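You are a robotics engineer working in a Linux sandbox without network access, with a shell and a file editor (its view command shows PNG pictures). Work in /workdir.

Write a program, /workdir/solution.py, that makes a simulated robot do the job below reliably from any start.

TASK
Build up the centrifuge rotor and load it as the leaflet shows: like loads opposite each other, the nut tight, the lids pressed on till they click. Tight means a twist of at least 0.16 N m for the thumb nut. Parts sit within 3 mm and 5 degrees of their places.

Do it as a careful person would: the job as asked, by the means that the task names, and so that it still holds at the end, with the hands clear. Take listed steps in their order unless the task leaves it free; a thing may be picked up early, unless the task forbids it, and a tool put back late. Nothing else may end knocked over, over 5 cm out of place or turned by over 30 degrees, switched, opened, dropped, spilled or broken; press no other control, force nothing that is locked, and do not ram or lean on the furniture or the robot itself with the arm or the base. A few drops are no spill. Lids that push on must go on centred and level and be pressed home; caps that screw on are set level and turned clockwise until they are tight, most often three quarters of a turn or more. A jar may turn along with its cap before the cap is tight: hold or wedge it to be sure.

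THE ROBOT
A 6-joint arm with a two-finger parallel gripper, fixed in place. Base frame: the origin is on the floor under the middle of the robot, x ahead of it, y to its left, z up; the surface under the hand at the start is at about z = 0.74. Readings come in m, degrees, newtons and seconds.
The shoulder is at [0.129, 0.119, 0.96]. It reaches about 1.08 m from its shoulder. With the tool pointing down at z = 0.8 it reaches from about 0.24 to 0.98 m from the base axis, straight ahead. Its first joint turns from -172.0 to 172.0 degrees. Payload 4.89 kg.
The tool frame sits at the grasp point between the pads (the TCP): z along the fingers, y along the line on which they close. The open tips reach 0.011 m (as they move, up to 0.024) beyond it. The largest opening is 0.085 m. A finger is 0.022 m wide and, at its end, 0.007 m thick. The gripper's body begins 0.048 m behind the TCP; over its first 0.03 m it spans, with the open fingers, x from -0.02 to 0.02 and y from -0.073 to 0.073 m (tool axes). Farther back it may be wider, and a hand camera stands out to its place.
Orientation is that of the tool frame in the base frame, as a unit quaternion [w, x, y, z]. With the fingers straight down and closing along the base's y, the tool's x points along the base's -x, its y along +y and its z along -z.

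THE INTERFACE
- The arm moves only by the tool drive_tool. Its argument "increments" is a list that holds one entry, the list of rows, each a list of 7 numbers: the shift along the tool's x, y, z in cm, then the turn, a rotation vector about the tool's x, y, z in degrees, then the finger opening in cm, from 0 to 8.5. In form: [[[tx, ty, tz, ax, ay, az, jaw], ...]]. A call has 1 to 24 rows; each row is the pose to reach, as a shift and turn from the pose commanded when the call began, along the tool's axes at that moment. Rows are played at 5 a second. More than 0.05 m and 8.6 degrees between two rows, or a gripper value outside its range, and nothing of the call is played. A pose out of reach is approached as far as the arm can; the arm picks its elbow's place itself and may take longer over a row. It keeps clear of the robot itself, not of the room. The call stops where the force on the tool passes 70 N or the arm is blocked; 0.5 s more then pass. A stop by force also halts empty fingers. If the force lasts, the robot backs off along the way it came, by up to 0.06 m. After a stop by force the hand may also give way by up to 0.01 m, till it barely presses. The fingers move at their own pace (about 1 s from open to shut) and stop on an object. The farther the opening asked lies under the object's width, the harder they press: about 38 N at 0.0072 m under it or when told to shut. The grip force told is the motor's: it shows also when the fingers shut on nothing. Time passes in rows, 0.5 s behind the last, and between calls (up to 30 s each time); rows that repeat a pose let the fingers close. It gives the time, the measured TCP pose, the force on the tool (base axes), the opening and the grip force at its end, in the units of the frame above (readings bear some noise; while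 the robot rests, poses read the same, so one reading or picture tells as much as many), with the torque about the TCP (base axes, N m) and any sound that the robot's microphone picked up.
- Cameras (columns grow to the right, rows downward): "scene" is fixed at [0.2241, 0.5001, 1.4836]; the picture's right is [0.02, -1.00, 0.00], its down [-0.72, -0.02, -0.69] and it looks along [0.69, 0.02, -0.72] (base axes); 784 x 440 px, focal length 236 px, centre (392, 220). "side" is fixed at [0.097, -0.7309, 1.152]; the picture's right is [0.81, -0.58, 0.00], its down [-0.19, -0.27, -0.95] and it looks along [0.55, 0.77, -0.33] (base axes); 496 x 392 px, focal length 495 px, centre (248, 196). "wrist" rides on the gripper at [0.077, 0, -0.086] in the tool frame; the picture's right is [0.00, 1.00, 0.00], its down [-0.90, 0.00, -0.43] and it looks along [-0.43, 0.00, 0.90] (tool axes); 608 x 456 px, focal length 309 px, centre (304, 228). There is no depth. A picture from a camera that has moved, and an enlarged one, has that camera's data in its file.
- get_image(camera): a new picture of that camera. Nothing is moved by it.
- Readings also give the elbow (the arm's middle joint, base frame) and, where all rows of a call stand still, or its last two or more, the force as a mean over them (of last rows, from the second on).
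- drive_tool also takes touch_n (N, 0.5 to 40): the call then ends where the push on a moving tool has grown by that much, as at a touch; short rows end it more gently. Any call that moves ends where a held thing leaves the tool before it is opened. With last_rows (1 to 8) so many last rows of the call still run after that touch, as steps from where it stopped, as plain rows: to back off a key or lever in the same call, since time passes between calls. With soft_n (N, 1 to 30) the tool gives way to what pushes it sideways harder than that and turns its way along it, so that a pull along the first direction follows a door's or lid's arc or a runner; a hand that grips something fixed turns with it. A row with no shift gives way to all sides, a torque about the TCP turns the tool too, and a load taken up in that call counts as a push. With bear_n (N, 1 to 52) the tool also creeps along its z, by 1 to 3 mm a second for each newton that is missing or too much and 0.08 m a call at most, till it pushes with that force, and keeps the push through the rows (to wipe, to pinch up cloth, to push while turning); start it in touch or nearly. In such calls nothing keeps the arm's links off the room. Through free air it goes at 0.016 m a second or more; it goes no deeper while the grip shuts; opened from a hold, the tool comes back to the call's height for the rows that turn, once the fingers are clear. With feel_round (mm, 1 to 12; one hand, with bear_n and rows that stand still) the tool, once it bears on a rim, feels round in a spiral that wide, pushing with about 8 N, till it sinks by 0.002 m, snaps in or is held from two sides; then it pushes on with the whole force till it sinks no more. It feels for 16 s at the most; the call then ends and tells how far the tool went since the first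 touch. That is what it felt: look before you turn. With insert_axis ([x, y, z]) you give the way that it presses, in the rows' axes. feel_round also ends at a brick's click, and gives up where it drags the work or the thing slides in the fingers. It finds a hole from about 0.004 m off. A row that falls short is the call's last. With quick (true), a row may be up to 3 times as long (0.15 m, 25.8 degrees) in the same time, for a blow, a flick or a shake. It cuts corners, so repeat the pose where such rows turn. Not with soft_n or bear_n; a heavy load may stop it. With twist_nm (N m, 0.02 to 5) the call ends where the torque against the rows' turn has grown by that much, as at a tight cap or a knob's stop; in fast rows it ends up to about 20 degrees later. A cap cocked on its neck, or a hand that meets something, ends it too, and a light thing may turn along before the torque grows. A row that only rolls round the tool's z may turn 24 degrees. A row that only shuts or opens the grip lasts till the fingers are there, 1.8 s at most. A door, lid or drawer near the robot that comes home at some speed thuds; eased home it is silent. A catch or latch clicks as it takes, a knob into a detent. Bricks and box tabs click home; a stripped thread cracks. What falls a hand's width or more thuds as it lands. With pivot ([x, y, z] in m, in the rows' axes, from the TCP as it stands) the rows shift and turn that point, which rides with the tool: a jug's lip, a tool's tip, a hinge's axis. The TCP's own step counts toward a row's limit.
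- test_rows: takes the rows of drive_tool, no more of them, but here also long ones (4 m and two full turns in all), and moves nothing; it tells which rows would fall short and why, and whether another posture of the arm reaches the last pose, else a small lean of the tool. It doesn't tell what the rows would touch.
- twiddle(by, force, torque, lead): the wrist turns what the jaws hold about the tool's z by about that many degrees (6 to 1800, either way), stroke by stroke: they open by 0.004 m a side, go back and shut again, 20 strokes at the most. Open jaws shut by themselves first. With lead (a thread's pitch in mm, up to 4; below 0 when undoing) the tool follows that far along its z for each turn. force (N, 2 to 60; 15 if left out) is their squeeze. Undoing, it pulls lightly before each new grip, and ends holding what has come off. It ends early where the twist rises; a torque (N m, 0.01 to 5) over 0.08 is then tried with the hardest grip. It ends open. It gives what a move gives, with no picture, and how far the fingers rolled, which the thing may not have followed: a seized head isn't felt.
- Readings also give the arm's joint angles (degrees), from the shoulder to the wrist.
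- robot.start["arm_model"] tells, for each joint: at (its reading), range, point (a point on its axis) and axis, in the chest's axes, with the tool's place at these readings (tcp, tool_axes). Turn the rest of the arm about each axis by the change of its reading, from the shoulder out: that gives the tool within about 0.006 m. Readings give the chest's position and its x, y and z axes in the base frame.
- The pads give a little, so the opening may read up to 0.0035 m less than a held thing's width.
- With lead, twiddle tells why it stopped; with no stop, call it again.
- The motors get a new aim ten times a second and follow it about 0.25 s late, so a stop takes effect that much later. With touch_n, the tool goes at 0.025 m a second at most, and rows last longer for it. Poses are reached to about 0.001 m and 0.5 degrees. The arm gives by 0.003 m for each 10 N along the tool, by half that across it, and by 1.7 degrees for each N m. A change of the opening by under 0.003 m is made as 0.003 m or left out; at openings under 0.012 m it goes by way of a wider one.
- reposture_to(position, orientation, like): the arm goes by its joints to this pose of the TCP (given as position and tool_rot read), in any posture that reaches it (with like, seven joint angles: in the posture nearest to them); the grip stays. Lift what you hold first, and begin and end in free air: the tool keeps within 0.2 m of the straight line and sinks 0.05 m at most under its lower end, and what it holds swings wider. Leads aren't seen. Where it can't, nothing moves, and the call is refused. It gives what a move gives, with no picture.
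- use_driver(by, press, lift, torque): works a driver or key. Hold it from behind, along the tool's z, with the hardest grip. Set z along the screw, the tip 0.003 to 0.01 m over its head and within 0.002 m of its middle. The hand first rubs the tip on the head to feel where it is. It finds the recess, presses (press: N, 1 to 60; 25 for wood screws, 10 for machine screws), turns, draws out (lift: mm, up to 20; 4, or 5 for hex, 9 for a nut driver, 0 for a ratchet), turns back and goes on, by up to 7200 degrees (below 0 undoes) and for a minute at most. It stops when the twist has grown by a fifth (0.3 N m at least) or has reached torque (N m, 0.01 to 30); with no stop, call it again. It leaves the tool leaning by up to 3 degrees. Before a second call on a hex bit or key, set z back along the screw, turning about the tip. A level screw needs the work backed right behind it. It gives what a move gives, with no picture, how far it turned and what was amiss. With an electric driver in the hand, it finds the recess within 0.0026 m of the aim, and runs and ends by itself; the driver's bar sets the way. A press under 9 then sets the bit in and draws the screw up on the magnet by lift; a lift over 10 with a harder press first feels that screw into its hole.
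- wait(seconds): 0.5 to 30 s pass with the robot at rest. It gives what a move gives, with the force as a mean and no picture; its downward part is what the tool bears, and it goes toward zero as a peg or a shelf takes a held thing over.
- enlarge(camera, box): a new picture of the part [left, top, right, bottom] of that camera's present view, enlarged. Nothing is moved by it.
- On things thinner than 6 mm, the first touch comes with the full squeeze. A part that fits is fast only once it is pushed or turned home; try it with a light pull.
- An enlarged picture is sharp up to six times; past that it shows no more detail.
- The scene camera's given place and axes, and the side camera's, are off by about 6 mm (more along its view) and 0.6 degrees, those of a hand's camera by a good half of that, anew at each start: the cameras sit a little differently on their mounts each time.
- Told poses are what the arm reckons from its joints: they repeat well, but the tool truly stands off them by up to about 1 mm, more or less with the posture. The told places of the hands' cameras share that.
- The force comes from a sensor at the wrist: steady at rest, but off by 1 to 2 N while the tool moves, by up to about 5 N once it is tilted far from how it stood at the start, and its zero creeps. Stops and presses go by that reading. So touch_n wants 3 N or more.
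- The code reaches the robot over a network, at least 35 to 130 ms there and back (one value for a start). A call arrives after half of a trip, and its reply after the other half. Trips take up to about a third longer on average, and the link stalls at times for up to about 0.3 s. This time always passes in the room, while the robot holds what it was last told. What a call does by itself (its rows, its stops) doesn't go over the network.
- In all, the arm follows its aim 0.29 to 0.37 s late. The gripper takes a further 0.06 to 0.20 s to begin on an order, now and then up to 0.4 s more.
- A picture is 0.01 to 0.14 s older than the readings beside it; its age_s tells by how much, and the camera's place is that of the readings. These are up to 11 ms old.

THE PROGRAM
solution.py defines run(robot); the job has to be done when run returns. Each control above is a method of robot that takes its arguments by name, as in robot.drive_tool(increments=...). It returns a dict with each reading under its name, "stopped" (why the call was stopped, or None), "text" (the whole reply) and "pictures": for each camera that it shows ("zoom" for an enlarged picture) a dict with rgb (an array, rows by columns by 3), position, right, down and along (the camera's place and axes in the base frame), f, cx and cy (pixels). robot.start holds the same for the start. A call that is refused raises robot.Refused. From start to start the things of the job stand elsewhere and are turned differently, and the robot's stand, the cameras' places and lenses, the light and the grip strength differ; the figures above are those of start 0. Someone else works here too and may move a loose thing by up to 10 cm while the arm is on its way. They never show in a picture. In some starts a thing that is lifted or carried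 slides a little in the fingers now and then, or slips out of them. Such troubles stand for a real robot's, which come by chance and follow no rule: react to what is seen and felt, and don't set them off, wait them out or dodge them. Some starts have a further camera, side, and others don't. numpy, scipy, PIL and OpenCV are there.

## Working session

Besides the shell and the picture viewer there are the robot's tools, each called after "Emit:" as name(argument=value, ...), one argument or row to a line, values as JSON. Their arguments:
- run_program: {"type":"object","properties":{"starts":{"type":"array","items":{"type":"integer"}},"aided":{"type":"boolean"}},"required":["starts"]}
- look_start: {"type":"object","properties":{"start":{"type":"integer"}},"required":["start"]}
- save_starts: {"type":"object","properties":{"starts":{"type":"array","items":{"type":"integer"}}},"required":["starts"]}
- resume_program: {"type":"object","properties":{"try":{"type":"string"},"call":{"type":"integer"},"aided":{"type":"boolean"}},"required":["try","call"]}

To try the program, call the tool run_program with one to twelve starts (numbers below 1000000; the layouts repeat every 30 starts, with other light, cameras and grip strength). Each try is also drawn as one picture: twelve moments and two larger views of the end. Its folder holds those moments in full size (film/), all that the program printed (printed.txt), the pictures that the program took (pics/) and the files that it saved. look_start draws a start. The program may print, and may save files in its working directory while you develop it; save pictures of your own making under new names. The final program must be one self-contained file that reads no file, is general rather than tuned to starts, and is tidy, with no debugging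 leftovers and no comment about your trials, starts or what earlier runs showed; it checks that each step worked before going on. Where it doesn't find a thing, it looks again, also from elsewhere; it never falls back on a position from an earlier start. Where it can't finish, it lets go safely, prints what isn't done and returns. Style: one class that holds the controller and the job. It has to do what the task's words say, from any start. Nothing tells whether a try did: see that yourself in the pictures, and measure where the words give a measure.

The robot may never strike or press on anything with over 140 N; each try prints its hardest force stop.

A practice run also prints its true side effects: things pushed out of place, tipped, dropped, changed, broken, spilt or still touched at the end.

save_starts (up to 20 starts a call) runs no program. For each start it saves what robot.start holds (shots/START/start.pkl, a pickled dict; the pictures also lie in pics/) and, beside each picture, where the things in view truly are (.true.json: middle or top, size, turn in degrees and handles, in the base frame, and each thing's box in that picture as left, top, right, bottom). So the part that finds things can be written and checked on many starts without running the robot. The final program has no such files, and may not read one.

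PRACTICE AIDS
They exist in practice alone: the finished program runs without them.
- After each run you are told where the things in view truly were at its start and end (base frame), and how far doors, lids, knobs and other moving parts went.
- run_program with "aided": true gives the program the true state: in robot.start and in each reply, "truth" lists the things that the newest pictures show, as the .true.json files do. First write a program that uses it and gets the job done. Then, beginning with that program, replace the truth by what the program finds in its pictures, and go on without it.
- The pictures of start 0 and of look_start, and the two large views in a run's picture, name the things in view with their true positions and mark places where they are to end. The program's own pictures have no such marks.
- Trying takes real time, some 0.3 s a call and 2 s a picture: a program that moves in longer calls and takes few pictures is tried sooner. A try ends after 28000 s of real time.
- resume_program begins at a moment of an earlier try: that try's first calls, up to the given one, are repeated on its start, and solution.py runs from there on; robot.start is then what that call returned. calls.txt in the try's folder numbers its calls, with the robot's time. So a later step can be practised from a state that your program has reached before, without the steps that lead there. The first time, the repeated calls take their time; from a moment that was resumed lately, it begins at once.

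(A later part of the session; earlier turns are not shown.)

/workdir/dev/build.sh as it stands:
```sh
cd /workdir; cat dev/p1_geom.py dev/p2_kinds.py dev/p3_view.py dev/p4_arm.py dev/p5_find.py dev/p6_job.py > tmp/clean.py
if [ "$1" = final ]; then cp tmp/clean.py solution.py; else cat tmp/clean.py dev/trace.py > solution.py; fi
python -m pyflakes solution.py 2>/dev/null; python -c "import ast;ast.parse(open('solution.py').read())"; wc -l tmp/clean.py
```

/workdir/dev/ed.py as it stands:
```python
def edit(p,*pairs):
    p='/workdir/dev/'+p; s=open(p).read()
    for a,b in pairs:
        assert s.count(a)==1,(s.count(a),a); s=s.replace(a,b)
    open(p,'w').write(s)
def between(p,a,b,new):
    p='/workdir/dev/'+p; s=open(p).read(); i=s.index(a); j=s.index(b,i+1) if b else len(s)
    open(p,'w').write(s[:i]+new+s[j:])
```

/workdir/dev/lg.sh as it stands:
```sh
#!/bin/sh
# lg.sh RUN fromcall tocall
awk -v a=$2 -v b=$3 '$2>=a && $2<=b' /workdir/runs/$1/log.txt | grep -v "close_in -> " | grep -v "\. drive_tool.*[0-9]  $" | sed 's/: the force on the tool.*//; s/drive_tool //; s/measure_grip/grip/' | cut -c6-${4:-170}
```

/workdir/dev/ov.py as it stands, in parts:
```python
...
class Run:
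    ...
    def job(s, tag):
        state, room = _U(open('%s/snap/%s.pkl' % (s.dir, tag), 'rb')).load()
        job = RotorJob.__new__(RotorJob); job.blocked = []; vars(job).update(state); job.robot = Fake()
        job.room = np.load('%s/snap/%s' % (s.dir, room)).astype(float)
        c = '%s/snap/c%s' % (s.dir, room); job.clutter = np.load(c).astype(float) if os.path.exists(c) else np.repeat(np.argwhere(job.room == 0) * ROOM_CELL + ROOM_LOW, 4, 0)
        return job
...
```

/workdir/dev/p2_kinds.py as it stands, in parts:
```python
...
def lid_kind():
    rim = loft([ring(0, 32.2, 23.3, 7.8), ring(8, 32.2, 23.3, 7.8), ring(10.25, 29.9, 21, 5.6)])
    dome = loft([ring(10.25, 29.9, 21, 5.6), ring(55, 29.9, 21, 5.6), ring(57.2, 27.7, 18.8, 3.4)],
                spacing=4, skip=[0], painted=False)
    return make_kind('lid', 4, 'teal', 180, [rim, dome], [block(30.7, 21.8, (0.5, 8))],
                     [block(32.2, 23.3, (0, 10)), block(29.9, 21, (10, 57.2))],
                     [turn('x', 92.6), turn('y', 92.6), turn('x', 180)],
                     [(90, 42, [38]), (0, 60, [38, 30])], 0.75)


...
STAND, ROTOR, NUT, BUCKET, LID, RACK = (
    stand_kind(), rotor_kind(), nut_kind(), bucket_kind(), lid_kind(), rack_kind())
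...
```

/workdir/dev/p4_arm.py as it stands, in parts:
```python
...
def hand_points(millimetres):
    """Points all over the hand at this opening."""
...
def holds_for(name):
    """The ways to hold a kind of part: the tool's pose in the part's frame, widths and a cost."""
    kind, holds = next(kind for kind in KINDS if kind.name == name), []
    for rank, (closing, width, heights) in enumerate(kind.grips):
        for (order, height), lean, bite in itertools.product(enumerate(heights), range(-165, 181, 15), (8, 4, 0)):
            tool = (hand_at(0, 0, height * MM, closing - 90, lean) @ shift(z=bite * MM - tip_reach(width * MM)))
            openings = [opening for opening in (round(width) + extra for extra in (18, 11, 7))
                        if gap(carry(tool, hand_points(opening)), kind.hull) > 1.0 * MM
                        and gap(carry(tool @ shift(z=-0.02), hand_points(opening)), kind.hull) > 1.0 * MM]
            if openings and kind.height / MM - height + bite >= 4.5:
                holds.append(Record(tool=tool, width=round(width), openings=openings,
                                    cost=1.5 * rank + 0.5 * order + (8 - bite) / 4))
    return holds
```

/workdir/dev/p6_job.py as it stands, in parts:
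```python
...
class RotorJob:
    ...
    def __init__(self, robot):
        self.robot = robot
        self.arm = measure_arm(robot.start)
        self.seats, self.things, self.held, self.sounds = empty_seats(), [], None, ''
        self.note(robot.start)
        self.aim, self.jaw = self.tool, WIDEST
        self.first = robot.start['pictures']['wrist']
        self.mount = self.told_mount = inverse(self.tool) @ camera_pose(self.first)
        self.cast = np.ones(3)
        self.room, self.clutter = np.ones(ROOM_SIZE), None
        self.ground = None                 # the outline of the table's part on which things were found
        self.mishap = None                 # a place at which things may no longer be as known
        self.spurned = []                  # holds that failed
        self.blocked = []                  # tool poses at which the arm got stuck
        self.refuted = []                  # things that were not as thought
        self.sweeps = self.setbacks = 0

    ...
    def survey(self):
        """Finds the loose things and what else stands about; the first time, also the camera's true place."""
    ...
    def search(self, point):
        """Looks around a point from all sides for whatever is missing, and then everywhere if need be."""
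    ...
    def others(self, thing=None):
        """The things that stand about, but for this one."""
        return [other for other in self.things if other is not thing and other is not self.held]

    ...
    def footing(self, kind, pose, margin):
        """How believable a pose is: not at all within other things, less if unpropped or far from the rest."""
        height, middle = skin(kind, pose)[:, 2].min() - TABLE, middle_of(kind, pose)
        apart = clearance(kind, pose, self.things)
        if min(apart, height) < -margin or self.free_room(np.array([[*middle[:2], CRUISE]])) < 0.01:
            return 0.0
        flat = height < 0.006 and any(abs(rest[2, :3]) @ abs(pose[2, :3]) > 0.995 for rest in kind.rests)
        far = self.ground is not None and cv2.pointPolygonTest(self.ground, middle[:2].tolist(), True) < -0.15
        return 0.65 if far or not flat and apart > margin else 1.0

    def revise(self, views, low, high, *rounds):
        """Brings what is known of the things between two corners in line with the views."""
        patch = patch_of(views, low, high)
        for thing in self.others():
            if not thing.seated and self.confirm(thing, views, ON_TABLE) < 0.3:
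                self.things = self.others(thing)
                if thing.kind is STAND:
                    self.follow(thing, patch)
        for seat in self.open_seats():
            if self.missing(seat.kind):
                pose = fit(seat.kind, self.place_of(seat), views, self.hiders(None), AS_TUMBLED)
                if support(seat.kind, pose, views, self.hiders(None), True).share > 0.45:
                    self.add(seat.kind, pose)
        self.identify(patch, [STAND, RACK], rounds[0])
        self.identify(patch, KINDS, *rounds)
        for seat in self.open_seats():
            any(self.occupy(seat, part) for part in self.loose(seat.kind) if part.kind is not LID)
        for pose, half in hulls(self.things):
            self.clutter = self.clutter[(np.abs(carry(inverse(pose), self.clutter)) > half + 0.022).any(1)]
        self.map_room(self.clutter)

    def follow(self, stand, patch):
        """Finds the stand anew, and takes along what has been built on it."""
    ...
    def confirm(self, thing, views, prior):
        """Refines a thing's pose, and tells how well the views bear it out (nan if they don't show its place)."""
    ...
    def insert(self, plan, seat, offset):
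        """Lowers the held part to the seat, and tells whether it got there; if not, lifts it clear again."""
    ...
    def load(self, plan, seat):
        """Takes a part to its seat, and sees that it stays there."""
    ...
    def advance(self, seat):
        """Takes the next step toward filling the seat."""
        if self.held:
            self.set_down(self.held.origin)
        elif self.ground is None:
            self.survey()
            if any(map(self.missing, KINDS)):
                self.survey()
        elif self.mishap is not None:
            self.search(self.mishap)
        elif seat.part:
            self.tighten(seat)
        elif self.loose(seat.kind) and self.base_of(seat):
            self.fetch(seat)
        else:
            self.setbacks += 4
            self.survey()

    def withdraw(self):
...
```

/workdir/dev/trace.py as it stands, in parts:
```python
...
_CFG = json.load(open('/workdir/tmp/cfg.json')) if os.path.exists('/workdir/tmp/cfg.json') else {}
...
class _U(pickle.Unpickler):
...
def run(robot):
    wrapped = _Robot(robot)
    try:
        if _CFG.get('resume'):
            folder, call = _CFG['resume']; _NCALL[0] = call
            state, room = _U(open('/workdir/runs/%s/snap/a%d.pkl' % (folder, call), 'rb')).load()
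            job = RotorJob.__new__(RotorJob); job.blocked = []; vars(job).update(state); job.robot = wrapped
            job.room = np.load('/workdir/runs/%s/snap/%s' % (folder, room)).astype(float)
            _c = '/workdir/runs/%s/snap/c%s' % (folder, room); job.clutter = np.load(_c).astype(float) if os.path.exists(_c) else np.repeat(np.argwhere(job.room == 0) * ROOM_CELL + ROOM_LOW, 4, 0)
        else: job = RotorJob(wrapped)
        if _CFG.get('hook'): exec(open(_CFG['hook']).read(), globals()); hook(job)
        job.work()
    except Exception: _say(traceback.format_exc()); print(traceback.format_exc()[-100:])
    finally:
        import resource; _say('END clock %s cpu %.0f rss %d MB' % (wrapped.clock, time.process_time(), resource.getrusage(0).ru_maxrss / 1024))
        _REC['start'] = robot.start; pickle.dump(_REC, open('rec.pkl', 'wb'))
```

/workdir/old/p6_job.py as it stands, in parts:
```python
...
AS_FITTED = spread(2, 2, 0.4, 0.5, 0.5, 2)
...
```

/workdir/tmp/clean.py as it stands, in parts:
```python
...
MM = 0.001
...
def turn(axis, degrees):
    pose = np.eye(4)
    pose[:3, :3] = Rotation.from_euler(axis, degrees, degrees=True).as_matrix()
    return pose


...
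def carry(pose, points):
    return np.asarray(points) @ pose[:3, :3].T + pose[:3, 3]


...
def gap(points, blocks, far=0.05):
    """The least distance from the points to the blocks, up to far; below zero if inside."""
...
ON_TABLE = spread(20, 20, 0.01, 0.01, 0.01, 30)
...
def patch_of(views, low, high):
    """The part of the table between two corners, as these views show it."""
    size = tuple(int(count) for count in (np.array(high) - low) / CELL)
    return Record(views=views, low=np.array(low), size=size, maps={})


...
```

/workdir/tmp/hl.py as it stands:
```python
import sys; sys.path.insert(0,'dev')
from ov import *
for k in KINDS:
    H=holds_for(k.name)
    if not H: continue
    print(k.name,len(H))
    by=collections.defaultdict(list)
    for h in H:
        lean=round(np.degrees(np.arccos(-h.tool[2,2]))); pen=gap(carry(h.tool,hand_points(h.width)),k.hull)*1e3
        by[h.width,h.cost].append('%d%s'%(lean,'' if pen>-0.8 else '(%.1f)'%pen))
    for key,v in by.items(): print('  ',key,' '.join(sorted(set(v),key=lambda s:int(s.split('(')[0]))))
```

```bash
cd /workdir; cat tmp/o1.txt | tail -12; python - <<'E'
import sys; sys.path.insert(0,'dev')
from ed import *
edit('p2_kinds.py',("[(90, 42, [38]), (0, 60, [38, 30])], 0.75)","[(90, 42, [38]), (0, 60, [38, 30]), (0, 64.4, [4]), (90, 46.6, [4])], 0.75)"))
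edit('p4_arm.py',("""            if openings and kind.height / MM - height + bite >= 4.5:
""","""            snug = gap(carry(tool, hand_points(round(width))), kind.hull) > -0.8 * MM
            if openings and snug and kind.height / MM - height + bite >= 4.5:
"""))
edit('p6_job.py',("""        far = self.ground is not None and cv2.pointPolygonTest(self.ground, middle[:2].tolist(), True) < -0.15
        return 0.65 if far or not flat and apart > margin else 1.0
""","""        far = 0 if self.ground is None else -cv2.pointPolygonTest(self.ground, middle[:2].tolist(), True)
        return np.interp(far, (0.2, 0.6), (1, 0)) * (1 if flat or apart < margin else 0.65)
"""),
("""        patch = patch_of(views, low, high)
        for thing in self.others():
            if not thing.seated and self.confirm(thing, views, ON_TABLE) < 0.3:
                self.things = self.others(thing)
                if thing.kind is STAND:
                    self.follow(thing, patch)
""","""        patch, rotor = patch_of(views, low, high), self.seats[0].part
        for thing in self.others():
            witness, prior = (rotor, AS_FITTED) if thing.kind is STAND and rotor else (thing, ON_TABLE)
            if not thing.seated and self.confirm(witness, views, prior) < 0.3:
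                self.things = self.others(thing)
                if thing.kind is STAND:
                    self.follow(thing, patch)
"""))
E
sh dev/build.sh; python tmp/hl.py | sed -n '/^lid/,$p'
```

```text
015_start27 253 4 missing ['bucket'] true [936.6 154.4 20.0|-106 t90.0] 8s
   gone []
   new  ['bucket[936.8 154.6 20.0|-106 t90.0] q0.56 r0.22']
015_start4 191 4 missing ['bucket'] true [539.3 363.6 0.0|168 t0.0] 13s
   gone []
   new  ['bucket[539.3 363.7 -0.0|168 t0.0] q0.48 r0.25']
015_start4 310 32 missing ['bucket'] true [539.3 363.6 0.0|168 t0.0] 42s
   gone []
   new  ['bucket[539.7 364.0 -0.0|168 t0.0] q0.48 r0.28']
015_start5 215 4 missing ['bucket'] true [520.0 573.6 20.0|148 t90.0] 7s
   gone []
   new  ['bucket[517.9 575.0 20.0|148 t90.0] q0.49 r0.18']
1605 tmp/clean.py
lid 253
   (42, 0.0) 0 15 30 45 60 75 90 105
   (42, 1.0) 0 15 30 45 60 75 90 105
   (42, 2.0) 0 15 30 45 60 75 90 105
   (60, 1.5) 0 15 30 45 60 75 90 105 120
   (60, 3.5) 0 15 30 45 60 75 90 105 120
   (60, 2.5) 0 15 30 45 60 75 90 105
   (60, 2.0) 0 15 30 45 60 75 90 105
   (60, 3.0) 0 15 30 45 60 75 90 105
   (60, 4.0) 0 15 30 45 60 75 90 105
   (64, 3.0) 60 75 90 105 120 135 150 165 180
   (64, 4.0) 45 60 75 90 105 120 135 150 165 180
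   (64, 5.0) 0 15 30 45 60 75 90 105 120 135 150 165 180
   (47, 4.5) 60 75 90 105 120 135 150 165 180
   (47, 5.5) 60 75 90 105 120 135 150 165 180
   (47, 6.5) 0 45 60 75 90 105 120 135 150 165 180
nut 48
   (30, 0.0) 0 15 30 45 60 75 90 105 120 135 150 165 180
   (30, 1.0) 0 15 30 45 60 75 90 105 120 135 150 165 180
bucket 188
   (40, 0.0) 0 15 30 45 60 75 90 105 120
   (40, 1.0) 0 15 30 45 60 75 90 105 120
   (40, 2.0) 0 15 30 45 60 75 90 105 120
   (40, 0.5) 0 15 30 45 60 75 90 105 120 135 150 165 180
   (40, 1.5) 0 15 30 45 60 75 90 105 120 135 150 165 180
   (40, 2.5) 0 15 30 45 60 75 90 105 120 135 150 165 180
   (58, 2.5) 0 15 30 45
   (58, 1.5) 0 15 30
   (58, 2.0) 45 60 75 90 105 120 135 150 165 180
   (58, 3.0) 60 75 90 105 120 135 150 165 180
   (58, 4.0) 60 75 90 105 120 135 150 165 180
```

```bash
cd /workdir; pgrep -af reg.py; tail -13 tmp/o1.txt; python - <<'E'
import sys; sys.path.insert(0,'dev')
from ed import *
edit('p6_job.py',("""        self.mishap = None                 # a place at which things may no longer be as known
""","""        self.mishap = None                 # a place at which things may no longer be as known
        self.searched = None               # the last such place
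"""),
("""        elif self.mishap is not None:
            self.search(self.mishap)
""","""        elif self.mishap is not None:
            self.searched = self.mishap
            self.search(self.mishap)
"""),
("""            self.setbacks += 4
            self.survey()
""","""            self.setbacks += 3
            middle = self.ground.mean((0, 1)) if self.searched is None else self.searched[:2]
            self.search(middle + 0.14 * turn('z', 30 * self.setbacks)[:2, 0])
"""))
edit('trace.py',("job.blocked = []; vars","job.blocked = []; job.searched = None; vars"))
edit('ov.py',("job.blocked = []; vars","job.blocked = []; job.searched = None; vars"))
E
sh dev/build.sh; for r in 22 24 25 28; do grep -A2 CHAOS runs/019_start$r/log.txt | grep 'CHAOS\|advance' | cut -c1-110; echo; done
```

```text
   new  ['bucket[539.3 363.7 -0.0|168 t0.0] q0.48 r0.25']
015_start4 310 32 missing ['bucket'] true [539.3 363.6 0.0|168 t0.0] 42s
   gone []
   new  ['bucket[539.7 364.0 -0.0|168 t0.0] q0.48 r0.28']
015_start5 215 4 missing ['bucket'] true [520.0 573.6 20.0|148 t90.0] 7s
   gone []
   new  ['bucket[517.9 575.0 20.0|148 t90.0] q0.49 r0.18']
015_start5 281 32 missing ['bucket'] true [520.0 573.6 20.0|148 t90.0] 65s
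   gone ['lid[-42.5 -492.6 23.6|-176 t92.6]']
   new  ['lid[802.5 -280.3 23.6|-128 t92.6] q0.47 r0.46', 'bucket[517.9 575.6 20.0|149 t90.0] q0.40 r0.21']
015_start1 412 4 missing ['bottle'] true [745.0 61.1 12.1|15 t89.0] 3s
   gone []
   new  ['bottle[745.0 61.7 12.1|15 t89.0] q0.46 r0.11']
1608 tmp/clean.py
 413   79      !! CHAOS rotor [710.4 268.3 151.8|104 t0.3]
 413   79  advance ======== rotor 0 clock 135.6

 440   79      !! CHAOS rotor [629.0 307.8 159.4|102 t0.4]
 440   79  advance ======== rotor 0 clock 135.5

 457  101      !! CHAOS nut [659.7 235.4 144.6|90 t0.3]
 457  101  advance ======== nut 1 clock 167.5
 762  178      !! CHAOS bucket [652.2 304.7 146.1|74 t0.3]
 762  178  advance ======== bucket 3 clock 473.9
1064  337      !! CHAOS blue adapter [684.3 277.4 144.1|91 t0.4]
1064  337  advance ======== blue adapter 7 clock 741.8

 642  132      !! CHAOS bucket [427.5 315.0 163.4|-30 t0.3]
 642  132  advance ======== bucket 2 clock 356.2
```

```bash
cd /workdir; python - <<'E'
import sys; sys.path.insert(0,'dev')
from ed import *
edit('trace.py',("""        if _CFG.get('resume'):
""","""        for folder, call, until in _CFG.get('resumes', []):
            state = _U(open('/workdir/runs/%s/snap/a%d.pkl' % (folder, call), 'rb')).load()[0]
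            if np.linalg.norm(state['tool'][:3, 3] - robot.start['position']) < 0.003: _CFG.update(resume=[folder, call], until=until)
        if _CFG.get('resume'):
"""))
E
sh dev/build.sh
echo '{"limit":1500,"resumes":[["019_start22",79,"bucket"],["019_start24",79,"nut"],["019_start25",337,"yellow adapter"],["019_start28",132,"blue adapter"],["019_start23",512,"none"]]}' > tmp/cfg.json; tail -6 tmp/o1.txt; pkill -f reg.py
```

```text
1608 tmp/clean.py
015_start5 281 32 missing ['bucket'] true [520.0 573.6 20.0|148 t90.0] 65s
   gone ['lid[-42.5 -492.6 23.6|-176 t92.6]']
   new  ['lid[802.5 -280.3 23.6|-128 t92.6] q0.47 r0.46', 'bucket[517.9 575.6 20.0|149 t90.0] q0.40 r0.21']
015_start1 412 4 missing ['bottle'] true [745.0 61.1 12.1|15 t89.0] 3s
   gone []
   new  ['bottle[745.0 61.7 12.1|15 t89.0] q0.46 r0.11']
```

Emit:
resume_program(
  try="019_start22",
  call=79,
)

```text
start 22: the program ran to its end; ended at 422 s after 69 calls; force stops 0; side effects: none; picture: runs/020_start22/film.png
truly, at the start (base frame, m): rotor stand middle [0.639, 0.199, 0.787], turned -91.0 degrees; centrifuge rotor middle [0.689, 0.587, 0.758], turned 73.0 degrees; rotor bucket middle [0.467, 0.429, 0.773], turned 23.0 degrees; tube adapter middle [0.468, 0.286, 0.776], turned 1.0 degrees; culture tube middle [0.664, 0.06, 0.795], turned -90.0 degrees; culture tube middle [0.664, 0.01, 0.795], turned -90.0 degrees; rotor bucket middle [0.459, 0.54, 0.773], turned 18.0 degrees; tube adapter middle [0.504, 0.218, 0.776], turned 85.0 degrees; culture tube middle [0.716, 0.06, 0.795], turned -90.0 degrees; culture tube middle [0.716, 0.01, 0.795], turned -90.0 degrees; rotor bucket middle [0.566, 0.421, 0.773], turned -77.0 degrees; tube adapter middle [0.483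, -0.114, 0.776], turned 32.0 degrees; specimen bottle middle [0.6, -0.085, 0.79], turned -140.0 degrees; rotor bucket middle [0.734, 0.417, 0.773], turned -165.0 degrees; tube adapter middle [0.684, -0.119, 0.776], turned 42.0 degrees; specimen bottle middle [0.896, -0.059, 0.79], turned -176.0 degrees
truly, at the end (base frame, m): rotor stand middle [0.639, 0.199, 0.787], turned -91.0 degrees; centrifuge rotor middle [0.639, 0.199, 0.804], turned 88.0 degrees; rotor bucket middle [0.467, 0.429, 0.773], turned 23.0 degrees; tube adapter middle [0.468, 0.286, 0.776], turned 1.0 degrees; culture tube middle [0.664, 0.06, 0.795], turned -90.0 degrees; culture tube middle [0.664, 0.01, 0.795], turned -90.0 degrees; rotor bucket middle [0.459, 0.54, 0.773], turned 18.0 degrees; tube adapter middle [0.504, 0.218, 0.776], turned 85.0 degrees; culture tube middle [0.716, 0.06, 0.795], turned -90.0 degrees; culture tube middle [0.716, 0.01, 0.795], turned -90.0 degrees; rotor bucket middle [0.566, 0.421, 0.773], turned -77.0 degrees; tube adapter middle [0.483, -0.114, 0.776], turned 32.0 degrees; specimen bottle middle [0.6, -0.085, 0.79], turned -140.0 degrees; rotor bucket middle [0.715, 0.446, 0.773], turned -152.0 degrees; tube adapter middle [0.684, -0.119, 0.776], turned 42.0 degrees; specimen bottle middle [0.896, -0.059, 0.79], turned -176.0 degrees
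                                                          ^^^^^^^^^^^^^^^^^^^^^^^
KeyError: 'until'
```

Emit:
resume_program(
  try="019_start24",
  call=79,
)

```text
start 24: the program ran to its end; ended at 371 s after 125 calls; force stops 0; side effects: none; picture: runs/021_start24/film.png
truly, at the start (base frame, m): rotor stand middle [0.529, 0.241, 0.787], turned -86.0 degrees; centrifuge rotor middle [0.728, 0.609, 0.758], turned -43.0 degrees; rotor bucket middle [0.363, 0.209, 0.773], turned 24.0 degrees; tube adapter middle [0.387, 0.103, 0.776], turned -93.0 degrees; culture tube middle [0.538, 0.073, 0.795], turned -90.0 degrees; culture tube middle [0.537, 0.023, 0.795], turned -90.0 degrees; rotor bucket middle [0.389, 0.499, 0.773], turned -76.0 degrees; tube adapter middle [0.44, -0.04, 0.776], turned -99.0 degrees; culture tube middle [0.59, 0.073, 0.795], turned -90.0 degrees; culture tube middle [0.589, 0.023, 0.795], turned -90.0 degrees; rotor bucket middle [0.515, 0.482, 0.773], turned 21.0 degrees; tube adapter middle [0.436, 0.035, 0.776], turned -157.0 degrees; specimen bottle middle [0.686, -0.011, 0.79], turned -17.0 degrees; rotor bucket middle [0.672, 0.325, 0.773], turned 80.0 degrees; tube adapter middle [0.587, -0.269, 0.776], turned -9.0 degrees; specimen bottle middle [0.522, -0.119, 0.79], turned -70.0 degrees
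truly, at the end (base frame, m): rotor stand middle [0.529, 0.241, 0.787], turned -86.0 degrees; centrifuge rotor middle [0.529, 0.241, 0.804], turned -87.0 degrees; rotor bucket middle [0.363, 0.209, 0.773], turned 24.0 degrees; tube adapter middle [0.387, 0.103, 0.776], turned -93.0 degrees; culture tube middle [0.538, 0.073, 0.795], turned -90.0 degrees; culture tube middle [0.537, 0.023, 0.795], turned -90.0 degrees; rotor bucket middle [0.389, 0.499, 0.773], turned -76.0 degrees; tube adapter middle [0.44, -0.04, 0.776], turned -99.0 degrees; culture tube middle [0.59, 0.073, 0.795], turned -90.0 degrees; culture tube middle [0.589, 0.023, 0.795], turned -90.0 degrees; rotor bucket middle [0.515, 0.482, 0.773], turned 21.0 degrees; tube adapter middle [0.436, 0.035, 0.776], turned -157.0 degrees; specimen bottle middle [0.686, -0.011, 0.79], turned -17.0 degrees; rotor bucket middle [0.671, 0.319, 0.773], turned 80.0 degrees; tube adapter middle [0.587, -0.269, 0.776], turned -9.0 degrees; specimen bottle middle [0.522, -0.119, 0.79], turned -70.0 degrees
                                                          ^^^^^^^^^^^^^^^^^^^^^^^
KeyError: 'until'
```

Emit:
resume_program(
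  try="019_start28",
  call=132,
)

```text
start 28: the program ran to its end; ended at 611 s after 143 calls; force stops 0; side effects: none; picture: runs/022_start28/film.png
truly, at the start (base frame, m): rotor stand middle [0.463, 0.217, 0.787], turned -167.0 degrees; centrifuge rotor middle [0.521, 0.608, 0.758], turned -102.0 degrees; rotor bucket middle [0.291, 0.157, 0.773], turned 88.0 degrees; tube adapter middle [0.412, 0.043, 0.776], turned 83.0 degrees; culture tube middle [0.514, 0.06, 0.795], turned -90.0 degrees; culture tube middle [0.514, 0.01, 0.795], turned -90.0 degrees; rotor bucket middle [0.317, 0.581, 0.773], turned -140.0 degrees; tube adapter middle [0.291, -0.056, 0.776], turned 166.0 degrees; culture tube middle [0.566, 0.06, 0.795], turned -90.0 degrees; culture tube middle [0.566, 0.01, 0.795], turned -90.0 degrees; rotor bucket middle [0.312, 0.402, 0.773], turned 83.0 degrees; tube adapter middle [0.442, -0.136, 0.776], turned 88.0 degrees; specimen bottle middle [0.612, 0.067, 0.79], turned 144.0 degrees; rotor bucket middle [0.392, 0.427, 0.773], turned 80.0 degrees; tube adapter middle [0.433, -0.053, 0.776], turned -128.0 degrees; specimen bottle middle [0.487, -0.265, 0.79], turned 147.0 degrees
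truly, at the end (base frame, m): rotor stand middle [0.463, 0.217, 0.787], turned -167.0 degrees; centrifuge rotor middle [0.463, 0.217, 0.804], turned -168.0 degrees; rotor bucket middle [0.449, 0.282, 0.785], turned 12.0 degrees; tube adapter middle [0.412, 0.043, 0.776], turned 83.0 degrees; culture tube middle [0.514, 0.06, 0.795], turned -90.0 degrees; culture tube middle [0.514, 0.01, 0.795], turned -90.0 degrees; rotor bucket middle [0.398, 0.204, 0.785], turned 103.0 degrees; tube adapter middle [0.291, -0.056, 0.776], turned 166.0 degrees; culture tube middle [0.566, 0.06, 0.795], turned -90.0 degrees; culture tube middle [0.566, 0.01, 0.795], turned -90.0 degrees; rotor bucket middle [0.528, 0.232, 0.785], turned -78.0 degrees; tube adapter middle [0.442, -0.136, 0.776], turned 88.0 degrees; specimen bottle middle [0.612, 0.067, 0.79], turned 144.0 degrees; rotor bucket middle [0.477, 0.153, 0.785], turned 12.0 degrees; tube adapter middle [0.433, -0.053, 0.776], turned -128.0 degrees; specimen bottle middle [0.487, -0.265, 0.79], turned 147.0 degrees
                                                          ^^^^^^^^^^^^^^^^^^^^^^^
KeyError: 'until'
```

```bash
cd /workdir; for r in 020_start22 021_start24 022_start28; do echo == $r; sh dev/lg.sh $r 0 400 150 | grep -v 'travel\|look_at\|^ *File\|^    ' | head -42; done
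```

```text
== 020_start22
  79  advance ======== rotor 0 clock 0
  79   search [0.71  0.268 0.91 ]
  94     confirm -> lid q0.38 [451.5 -32.6 23.6|162 t92.6] (0.7 -0.0 -0.7|-0.0 -1.0 0.0) #5
  94     confirm -> bucket q0.09 [735.6 417.6 -0.0|16 t0.0] (1.0 -0.2 -0.0|-0.0 -0.0 2.2) #12
  94     add -> rotor[763.9 371.6 33.7|15 t26.9] q0.64 r1.46
  94     add -> bucket[713.9 445.4 -1.6|29 t1.9] q0.34 r0.07
  94    revise -> missing []
  94  advance ======== rotor 0 clock 155.8
  95    plan -> cost 2.0 (hold 0.0 w32 take 2.0 o43 lean 26 leave 0.0 o40 lean 0) [763.9 371.6 33.7|15 t26.9]
 100      confirm -> rotor q0.77 [763.9 371.6 33.7|15 t26.9] (0.2 -0.1 0.1|-0.0 -0.0 -0.0) #24
 104     take -> width 31.9 clock 203.5
 106      confirm -> stand q0.61 [639.7 198.7 -0.0|89 t0.0] (0.5 -0.3 -0.0|-0.0 0.0 0.1) #25
 107      grip -> q0.80 (-0.1 0.0 -0.2|0.0 0.0 0.2) foot [-0.   0.  -0.2] #26
 111      grip -> q0.81 (-0.1 0.0 -0.2|-0.0 0.0 0.2) foot [-0.   0.  -0.2] #27
 114      . drive 6 z 88.5 [0.6, 0.1, -2.4] [0.0, 0.07, -0.01] 0.0319 stopped in row 6: F  
 114     insert -> True left -0.3
 117     confirm -> rotor q0.78 [639.6 198.9 46.0|88 t0.0] (0.2 0.1 -0.0|-0.0 0.0 -0.3) #28
 117     occupy -> seat err (0.2 0.1 -0.0|-0.0 0.0 -0.3)
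 117  advance ======== nut 1 clock 222.3
 118    plan -> cost 0.2 (hold 0.0 w30 take 0.2 o48 lean 0 leave 0.0 o38 lean 0) [783.3 277.3 0.0|0 t0.0]
 122      confirm -> nut q0.89 [783.2 277.1 0.0|91 t0.0] (-0.2 -0.0 0.0|0.0 0.0 -0.8) #30
 126     take -> width 30.0 clock 234.7
 128      confirm -> rotor q0.79 [639.5 198.8 45.9|88 t0.0] (-0.1 0.1 -0.0|-0.0 0.0 0.0) #31
 129      grip -> q0.90 (0.1 0.1 0.0|-0.0 0.0 -0.0) foot [0.1 0.1 0. ] #32
 133      grip -> q0.88 (0.1 0.0 0.0|-0.0 0.0 0.0) foot [0.1 0.  0. ] #33
 136      . drive 6 z 118.2 [0.1, 0.3, 0.7] [-0.02, -0.02, 0.0] 0.03 stopped in row 6: F  
 136     insert -> True left -1.0
 139     confirm -> nut q0.85 [639.0 198.5 90.9|88 t0.0] (-0.3 0.5 -0.0|0.0 -0.0 -0.1) #34
 139     occupy -> seat err (-0.3 0.5 -0.0|0.0 -0.0 -0.1)
 139  advance ======== nut 1 clock 249.3
 143    . twidd 1800 15 0.3 1.5 z 117.9 [1.0, 0.1, 0.3] [-0.01, 0.15, 0.0] 0.042  {'fingers rolled': 1060.0}
 144    . twidd 1800 15 0.3 1.5 z 115.5 [0.4, -0.6, 0.0] [0.07, 0.06, 0.01] 0.0425  {'fingers rolled': 900.0}
 145    . twidd 1800 15 0.3 1.5 z 115.4 [1.0, 1.0, 1.0] [-0.12, 0.14, -0.02] 0.0425 the twist at the wrist rose to the torque asked for {'fingers
 148   tighten -> q0.87 [639.2 198.9 82.9|0 t0.0]
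 148  Traceback (most recent call last):
 148  END clock 422.2 cpu 137 rss 302 MB
== 021_start24
  79  advance ======== rotor 0 clock 0
  79   search [0.629 0.308 0.917]
  93     confirm -> lid q0.37 [596.7 -221.0 23.6|-156 t92.6] (1.4 -0.1 -1.7|-0.0 -1.7 0.1) #6
  93     confirm -> bucket q0.45 [360.1 208.4 0.0|23 t0.0] (-2.0 0.5 0.0|0.0 0.0 0.6) #7
  93     confirm -> lid q0.28 [705.6 -149.5 23.6|179 t92.6] (-0.3 0.0 0.1|-0.0 -0.1 0.0) #8
  93     confirm -> tube q0.42 [537.1 72.6 5.0|23 t0.0] (-0.4 -0.3 0.0|0.0 0.0 16.9) #17
  93     confirm -> bucket q0.36 [670.7 321.9 -0.0|81 t0.0] (-2.7 0.2 -0.0|-0.0 0.0 -1.4) #18
  93     add -> rotor[682.0 408.9 36.1|-159 t27.4] q0.53 r0.90
  93    revise -> missing ['lid']
  93    survey 
 159      confirm -> lid q0.44 [356.4 -209.1 23.6|129 t92.6] (2.2 0.1 2.9|0.0 -1.8 0.1) #24
 159      confirm -> lid q0.13 [734.2 -252.7 23.6|-88 t92.6] (-1.0 0.0 0.5|0.0 1.4 -0.1) #29
 159      confirm -> bucket q0.42 [513.9 482.3 0.0|21 t0.0] (0.2 -0.2 -0.0|-0.0 0.0 -0.4) #30
 159      confirm -> bucket q0.35 [670.7 321.9 0.0|82 t0.0] (-2.7 0.2 0.0|0.0 0.0 -0.3) #38
 159      confirm -> bucket q0.42 [388.5 499.8 0.0|105 t0.0] (0.1 -0.9 0.0|0.0 -0.0 -0.0) #39
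 159      add -> lid[724.9 -253.2 23.6|-107 t92.6] q0.52 r0.40
 159      add -> lid[704.7 -149.6 23.6|179 t92.6] q0.47 r0.31
 159     revise -> missing []
 159  advance ======== rotor 0 clock 244.9
 160    plan -> cost 3.3 (hold 0.0 w32 take 3.3 o43 lean 27 leave 0.0 o40 lean 0) [681.7 408.9 36.1|-159 t27.4]
 162      confirm -> bucket q0.42 [670.8 321.7 -0.0|81 t0.0] (-2.9 0.0 -0.0|0.0 -0.0 -1.5) #41
 164      confirm -> rotor q0.72 [682.0 409.1 36.1|117 t27.3] (0.1 0.0 0.0|0.0 -0.1 -0.0) #43
 168      . drive z 114.0 [-0.5, -0.7, -0.9] [-0.05, 0.03, -0.02] 0.0223 stopped in row 3: the held thing left the tool; the commande 
 168      !! take the rotor slipped out of the fingers clock 288.6
 168  advance ======== rotor 0 clock 288.6
 168   search [0.685 0.417 0.832]
 182     confirm -> bucket q0.33 [670.9 321.1 0.0|80 t0.0] (-0.6 -0.2 0.0|0.0 0.0 -0.5) #55
 182     confirm -> bucket q0.43 [387.6 499.8 0.0|105 t0.0] (0.3 0.9 0.0|-0.0 0.0 0.1) #56
 182     confirm -> lid q0.44 [706.9 -152.4 23.6|180 t92.6] (-2.2 -0.1 -2.8|0.0 1.3 -0.1) #57
 182     add -> rotor[684.1 405.1 36.6|-159 t27.7] q0.55 r1.24
 182    revise -> missing []
 182  advance ======== rotor 0 clock 307.3
 183    plan -> cost 3.3 (hold 0.0 w32 take 2.3 o43 lean 19 leave 1.0 o40 lean 15) [684.1 405.1 36.6|-159 t27.7]
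 185      confirm -> bucket q0.41 [670.5 320.9 -0.0|80 t0.0] (-0.9 0.1 -0.0|0.0 0.0 -0.6) #58
 187      confirm -> rotor q0.71 [684.2 405.1 36.6|118 t27.8] (-0.1 -0.1 -0.0|0.0 -0.0 0.0) #60
 191     take -> width 32.0 clock 352.6
 193      confirm -> stand q0.61 [528.2 240.7 -0.0|3 t0.0] (0.5 0.2 -0.0|-0.0 -0.0 -0.7) #61
 194      grip -> q0.71 (0.1 0.0 -0.2|-0.1 -0.0 0.0) foot [ 0.1  0.1 -0.2] #62
 198      grip -> q0.75 (0.1 0.0 -0.2|-0.1 -0.0 0.0) foot [ 0.   0.1 -0.1] #63
 201      . drive 6 z 88.3 [-0.4, 0.3, -2.8] [0.01, -0.04, 0.02] 0.032 stopped in row 6: F  
 201     insert -> True left -0.0
 204     confirm -> rotor q0.69 [528.3 240.4 45.9|93 t0.0] (-0.3 -0.1 -0.0|0.0 0.0 -0.3) #64
== 022_start28
 132  advance ======== bucket 2 clock 0
 132   search [0.428 0.315 0.937]
 146     confirm -> rotor q0.62 [462.2 217.5 45.8|102 t0.0] (0.2 -0.2 -0.1|0.0 -0.0 -1.0) #0
 146     confirm -> lid q0.44 [545.3 -157.4 23.6|112 t92.6] (0.3 -0.0 -0.3|-0.0 0.2 -0.0) #9
 146     add -> bucket[438.5 335.6 72.3|-57 t164.2] q0.60 r0.28
 146    revise -> missing []
 146  advance ======== bucket 2 clock 373.5
 146    plan -> none
 146    plan -> none
 147    plan -> cost 10.3 (hold 2.0 w58 take 5.3 o76 lean 42 leave 3.0 o72 lean 45) [438.5 335.6 72.3|-57 t164.2]
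 152     confirm -> bucket q0.87 [438.8 335.5 72.3|123 t164.1] (0.2 0.5 -0.0|-0.1 -0.1 -0.6) #20
 156    take -> width 58.0 clock 419.2
 158     grip -> q0.77 (-0.9 0.1 0.1|-0.0 -0.0 -0.0) foot [-0.9  0.1  0.1] #21
 161     . drive 4 z 29.0 [-0.1, 0.1, 1.1] [0.12, -0.15, 0.03] 0.058 stopped in row 7: F  
 164     confirm -> bucket q0.76 [357.7 578.3 20.0|148 t90.0] (0.0 0.0 0.0|-0.0 0.0 -0.0) #22
 164  advance ======== bucket 2 clock 433.8
 164    plan -> none
 165    plan -> cost 9.0 (hold 2.0 w58 take 3.0 o76 lean 30 leave 4.0 o72 lean 59) [357.7 578.3 20.0|148 t90.0]
 169     confirm -> bucket q0.82 [357.4 578.1 19.9|148 t90.0] (-0.1 0.1 0.0|0.0 0.1 -0.0) #24
 173    take -> width 58.0 clock 450.0
 176     grip -> q0.87 (-0.5 0.0 0.5|0.0 0.0 -0.0) foot [-0.4  0.   0.5] #25
 179     . drive 4 z 36.9 [-1.6, -1.2, 0.8] [0.11, -0.25, -0.12] 0.058 stopped in row 6: F  
 182     confirm -> bucket q0.89 [340.0 549.8 0.0|88 t0.0] (0.2 -0.0 0.0|0.0 -0.0 0.2) #26
 182  advance ======== bucket 2 clock 466.4
 183    plan -> cost 1.6 (hold 1.0 w40 take 0.0 o58 lean 0 leave 0.6 o48 lean 0) [340.0 549.8 0.0|88 t0.0]
 188      confirm -> bucket q0.77 [339.8 549.0 -0.0|89 t0.0] (-0.5 -0.1 -0.0|-0.0 -0.0 -0.0) #29
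 192     take -> width 40.0 clock 482.1
 195      confirm -> rotor q0.75 [461.8 217.9 45.8|102 t0.1] (0.4 0.3 -0.0|0.0 0.0 0.0) #30
 196      grip -> q0.85 (0.3 0.1 0.9|0.0 0.0 0.1) foot [0.3 0.1 0.9] #31
 200      grip -> q0.82 (0.3 0.1 0.9|0.0 0.0 0.1) foot [0.3 0.  0.9] #32
 203      . drive 6 z 91.7 [-0.7, -0.7, 1.1] [0.06, -0.12, -0.01] 0.04 stopped in row 6: F  
 203     insert -> True left -0.7
 206     confirm -> bucket q0.83 [398.0 204.4 11.4|-77 t0.0] (-0.4 0.9 -0.0|0.0 -0.0 0.4) #33
 206     occupy -> seat err (-0.4 0.9 -0.0|0.0 -0.0 0.4)
 206  advance ======== bucket 3 clock 504.5
 207    plan -> cost 1.6 (hold 1.0 w40 take 0.0 o58 lean 0 leave 0.6 o48 lean 0) [310.1 402.1 0.0|83 t0.0]
 212      confirm -> bucket q0.81 [311.2 401.5 -0.0|83 t0.0] (-0.2 -0.3 -0.0|-0.0 -0.0 -0.2) #36
 216     take -> width 40.0 clock 520.2
 219      confirm -> rotor q0.74 [462.3 217.7 45.7|102 t0.1] (-0.2 -0.5 -0.0|0.0 0.0 -0.1) #37
 220      grip -> q0.83 (0.1 0.0 0.0|-0.1 0.1 -0.2) foot [0.2 0.2 0. ] #38
 224      grip -> q0.82 (0.0 0.0 0.0|-0.1 0.1 -0.2) foot [0.1 0.2 0. ] #39
 227      . drive 6 z 91.4 [-2.1, -0.4, 2.5] [0.13, -0.24, -0.02] 0.04 stopped in row 6: F  
```

```bash
cd /workdir; python - <<'E'
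import sys; sys.path.insert(0,'dev')
from ed import *
edit('p6_job.py',("""        for thing in self.others():
            witness, prior = (rotor, AS_FITTED) if thing.kind is STAND and rotor else (thing, ON_TABLE)
            if not thing.seated and self.confirm(witness, views, prior) < 0.3:
""","""        for thing in self.others():
            witness, prior = (rotor, AS_FITTED) if thing.kind is STAND and rotor else (thing, ON_TABLE)
            within = np.all(low < thing.pose[:2, 3]) and np.all(thing.pose[:2, 3] < high)
            if within and not thing.seated and self.confirm(witness, views, prior) < 0.3:
"""))
E
sh dev/build.sh
```

```text
1609 tmp/clean.py
```

Emit:
resume_program(
  try="019_start25",
  call=337,
)

```text
start 25: the program ran to its end; ended at 856 s after 55 calls; force stops 0; side effects: none; picture: runs/023_start25/film.png
truly, at the start (base frame, m): rotor stand middle [0.62, 0.235, 0.787], turned -90.0 degrees; centrifuge rotor middle [0.715, 0.609, 0.758], turned -71.0 degrees; rotor bucket middle [0.78, 0.341, 0.773], turned 38.0 degrees; tube adapter middle [0.521, 0.038, 0.776], turned 137.0 degrees; culture tube middle [0.642, 0.064, 0.795], turned -87.0 degrees; culture tube middle [0.644, 0.014, 0.795], turned -87.0 degrees; rotor bucket middle [0.557, 0.632, 0.773], turned 91.0 degrees; tube adapter middle [0.442, 0.08, 0.776], turned -63.0 degrees; culture tube middle [0.693, 0.067, 0.795], turned -87.0 degrees; culture tube middle [0.696, 0.017, 0.795], turned -87.0 degrees; rotor bucket middle [0.46, 0.218, 0.773], turned 16.0 degrees; tube adapter middle [0.453, -0.107, 0.776], turned -96.0 degrees; specimen bottle middle [0.443, 0.153, 0.79], turned 11.0 degrees; rotor bucket middle [0.463, 0.398,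 0.773], turned -6.0 degrees; tube adapter middle [0.576, -0.147, 0.776], turned 170.0 degrees; specimen bottle middle [0.455, -0.032, 0.79], turned -178.0 degrees
truly, at the end (base frame, m): rotor stand middle [0.62, 0.235, 0.787], turned -90.0 degrees; centrifuge rotor middle [0.62, 0.235, 0.804], turned -89.0 degrees; rotor bucket middle [0.621, 0.17, 0.785], turned 1.0 degrees; tube adapter middle [0.555, 0.235, 0.792], turned -89.0 degrees; culture tube middle [0.642, 0.064, 0.795], turned -87.0 degrees; culture tube middle [0.644, 0.014, 0.795], turned -87.0 degrees; rotor bucket middle [0.554, 0.235, 0.785], turned 91.0 degrees; tube adapter middle [0.687, 0.236, 0.792], turned -89.0 degrees; culture tube middle [0.693, 0.067, 0.795], turned -87.0 degrees; culture tube middle [0.696, 0.017, 0.795], turned -87.0 degrees; rotor bucket middle [0.62, 0.302, 0.785], turned 0.0 degrees; tube adapter middle [0.453, -0.107, 0.776], turned -96.0 degrees; specimen bottle middle [0.443, 0.153, 0.79], turned 11.0 degrees; rotor bucket middle [0.686, 0.236, 0.785], turned 91.0 degrees; tube adapter middle [0.576, -0.147, 0.776], turned 170.0 degrees; specimen bottle middle [0.455, -0.032, 0.79], turned -178.0 degrees
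                                                          ^^^^^^^^^^^^^^^^^^^^^^^
KeyError: 'until'
```

Emit:
resume_program(
  try="019_start23",
  call=512,
)

```text
start 23: the program ran to its end; ended at 1236 s after 134 calls; force stops 0; side effects: none; picture: runs/024_start23/film.png
truly, at the start (base frame, m): rotor stand middle [0.536, 0.283, 0.787], turned 1.0 degrees; centrifuge rotor middle [0.538, 0.699, 0.758], turned 33.0 degrees; rotor bucket middle [0.29, 0.484, 0.773], turned 69.0 degrees; tube adapter middle [0.371, 0.213, 0.776], turned 116.0 degrees; culture tube middle [0.484, 0.08, 0.795], turned -88.0 degrees; culture tube middle [0.486, 0.03, 0.795], turned -88.0 degrees; rotor bucket middle [0.36, 0.672, 0.773], turned 146.0 degrees; tube adapter middle [0.502, -0.088, 0.776], turned -18.0 degrees; culture tube middle [0.536, 0.082, 0.795], turned -88.0 degrees; culture tube middle [0.538, 0.032, 0.795], turned -88.0 degrees; rotor bucket middle [0.366, 0.319, 0.773], turned 83.0 degrees; tube adapter middle [0.308, 0.099, 0.776], turned 143.0 degrees; specimen bottle middle [0.32, -0.184, 0.79], turned -117.0 degrees; rotor bucket middle [0.482, 0.458, 0.773], turned 140.0 degrees; tube adapter middle [0.593, -0.222, 0.776], turned 168.0 degrees; specimen bottle middle [0.644, 0.102, 0.79], turned -72.0 degrees
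truly, at the end (base frame, m): rotor stand middle [0.536, 0.283, 0.787], turned 1.0 degrees; centrifuge rotor middle [0.536, 0.282, 0.804], turned 1.0 degrees; rotor bucket middle [0.602, 0.283, 0.785], turned 91.0 degrees; tube adapter middle [0.602, 0.283, 0.792], turned -90.0 degrees; culture tube middle [0.603, 0.296, 0.812], turned 12.0 degrees; culture tube middle [0.471, 0.296, 0.812], turned 57.0 degrees; rotor bucket middle [0.536, 0.349, 0.785], turned -179.0 degrees; tube adapter middle [0.47, 0.283, 0.792], turned 91.0 degrees; culture tube middle [0.603, 0.271, 0.812], turned -88.0 degrees; culture tube middle [0.471, 0.271, 0.812], turned -13.0 degrees; rotor bucket middle [0.469, 0.283, 0.785], turned 91.0 degrees; tube adapter middle [0.535, 0.348, 0.792], turned -179.0 degrees; specimen bottle middle [0.535, 0.348, 0.812], turned -25.0 degrees; rotor bucket middle [0.537, 0.216, 0.785], turned -179.0 degrees; tube adapter middle [0.538, 0.216, 0.792], turned -179.0 degrees; specimen bottle middle [0.538, 0.216, 0.812], turned -74.0 degrees
                                                ^^^^^^^^^^^^^^^^^^^^^^^^^^^^
KeyError: 'time limit'
```

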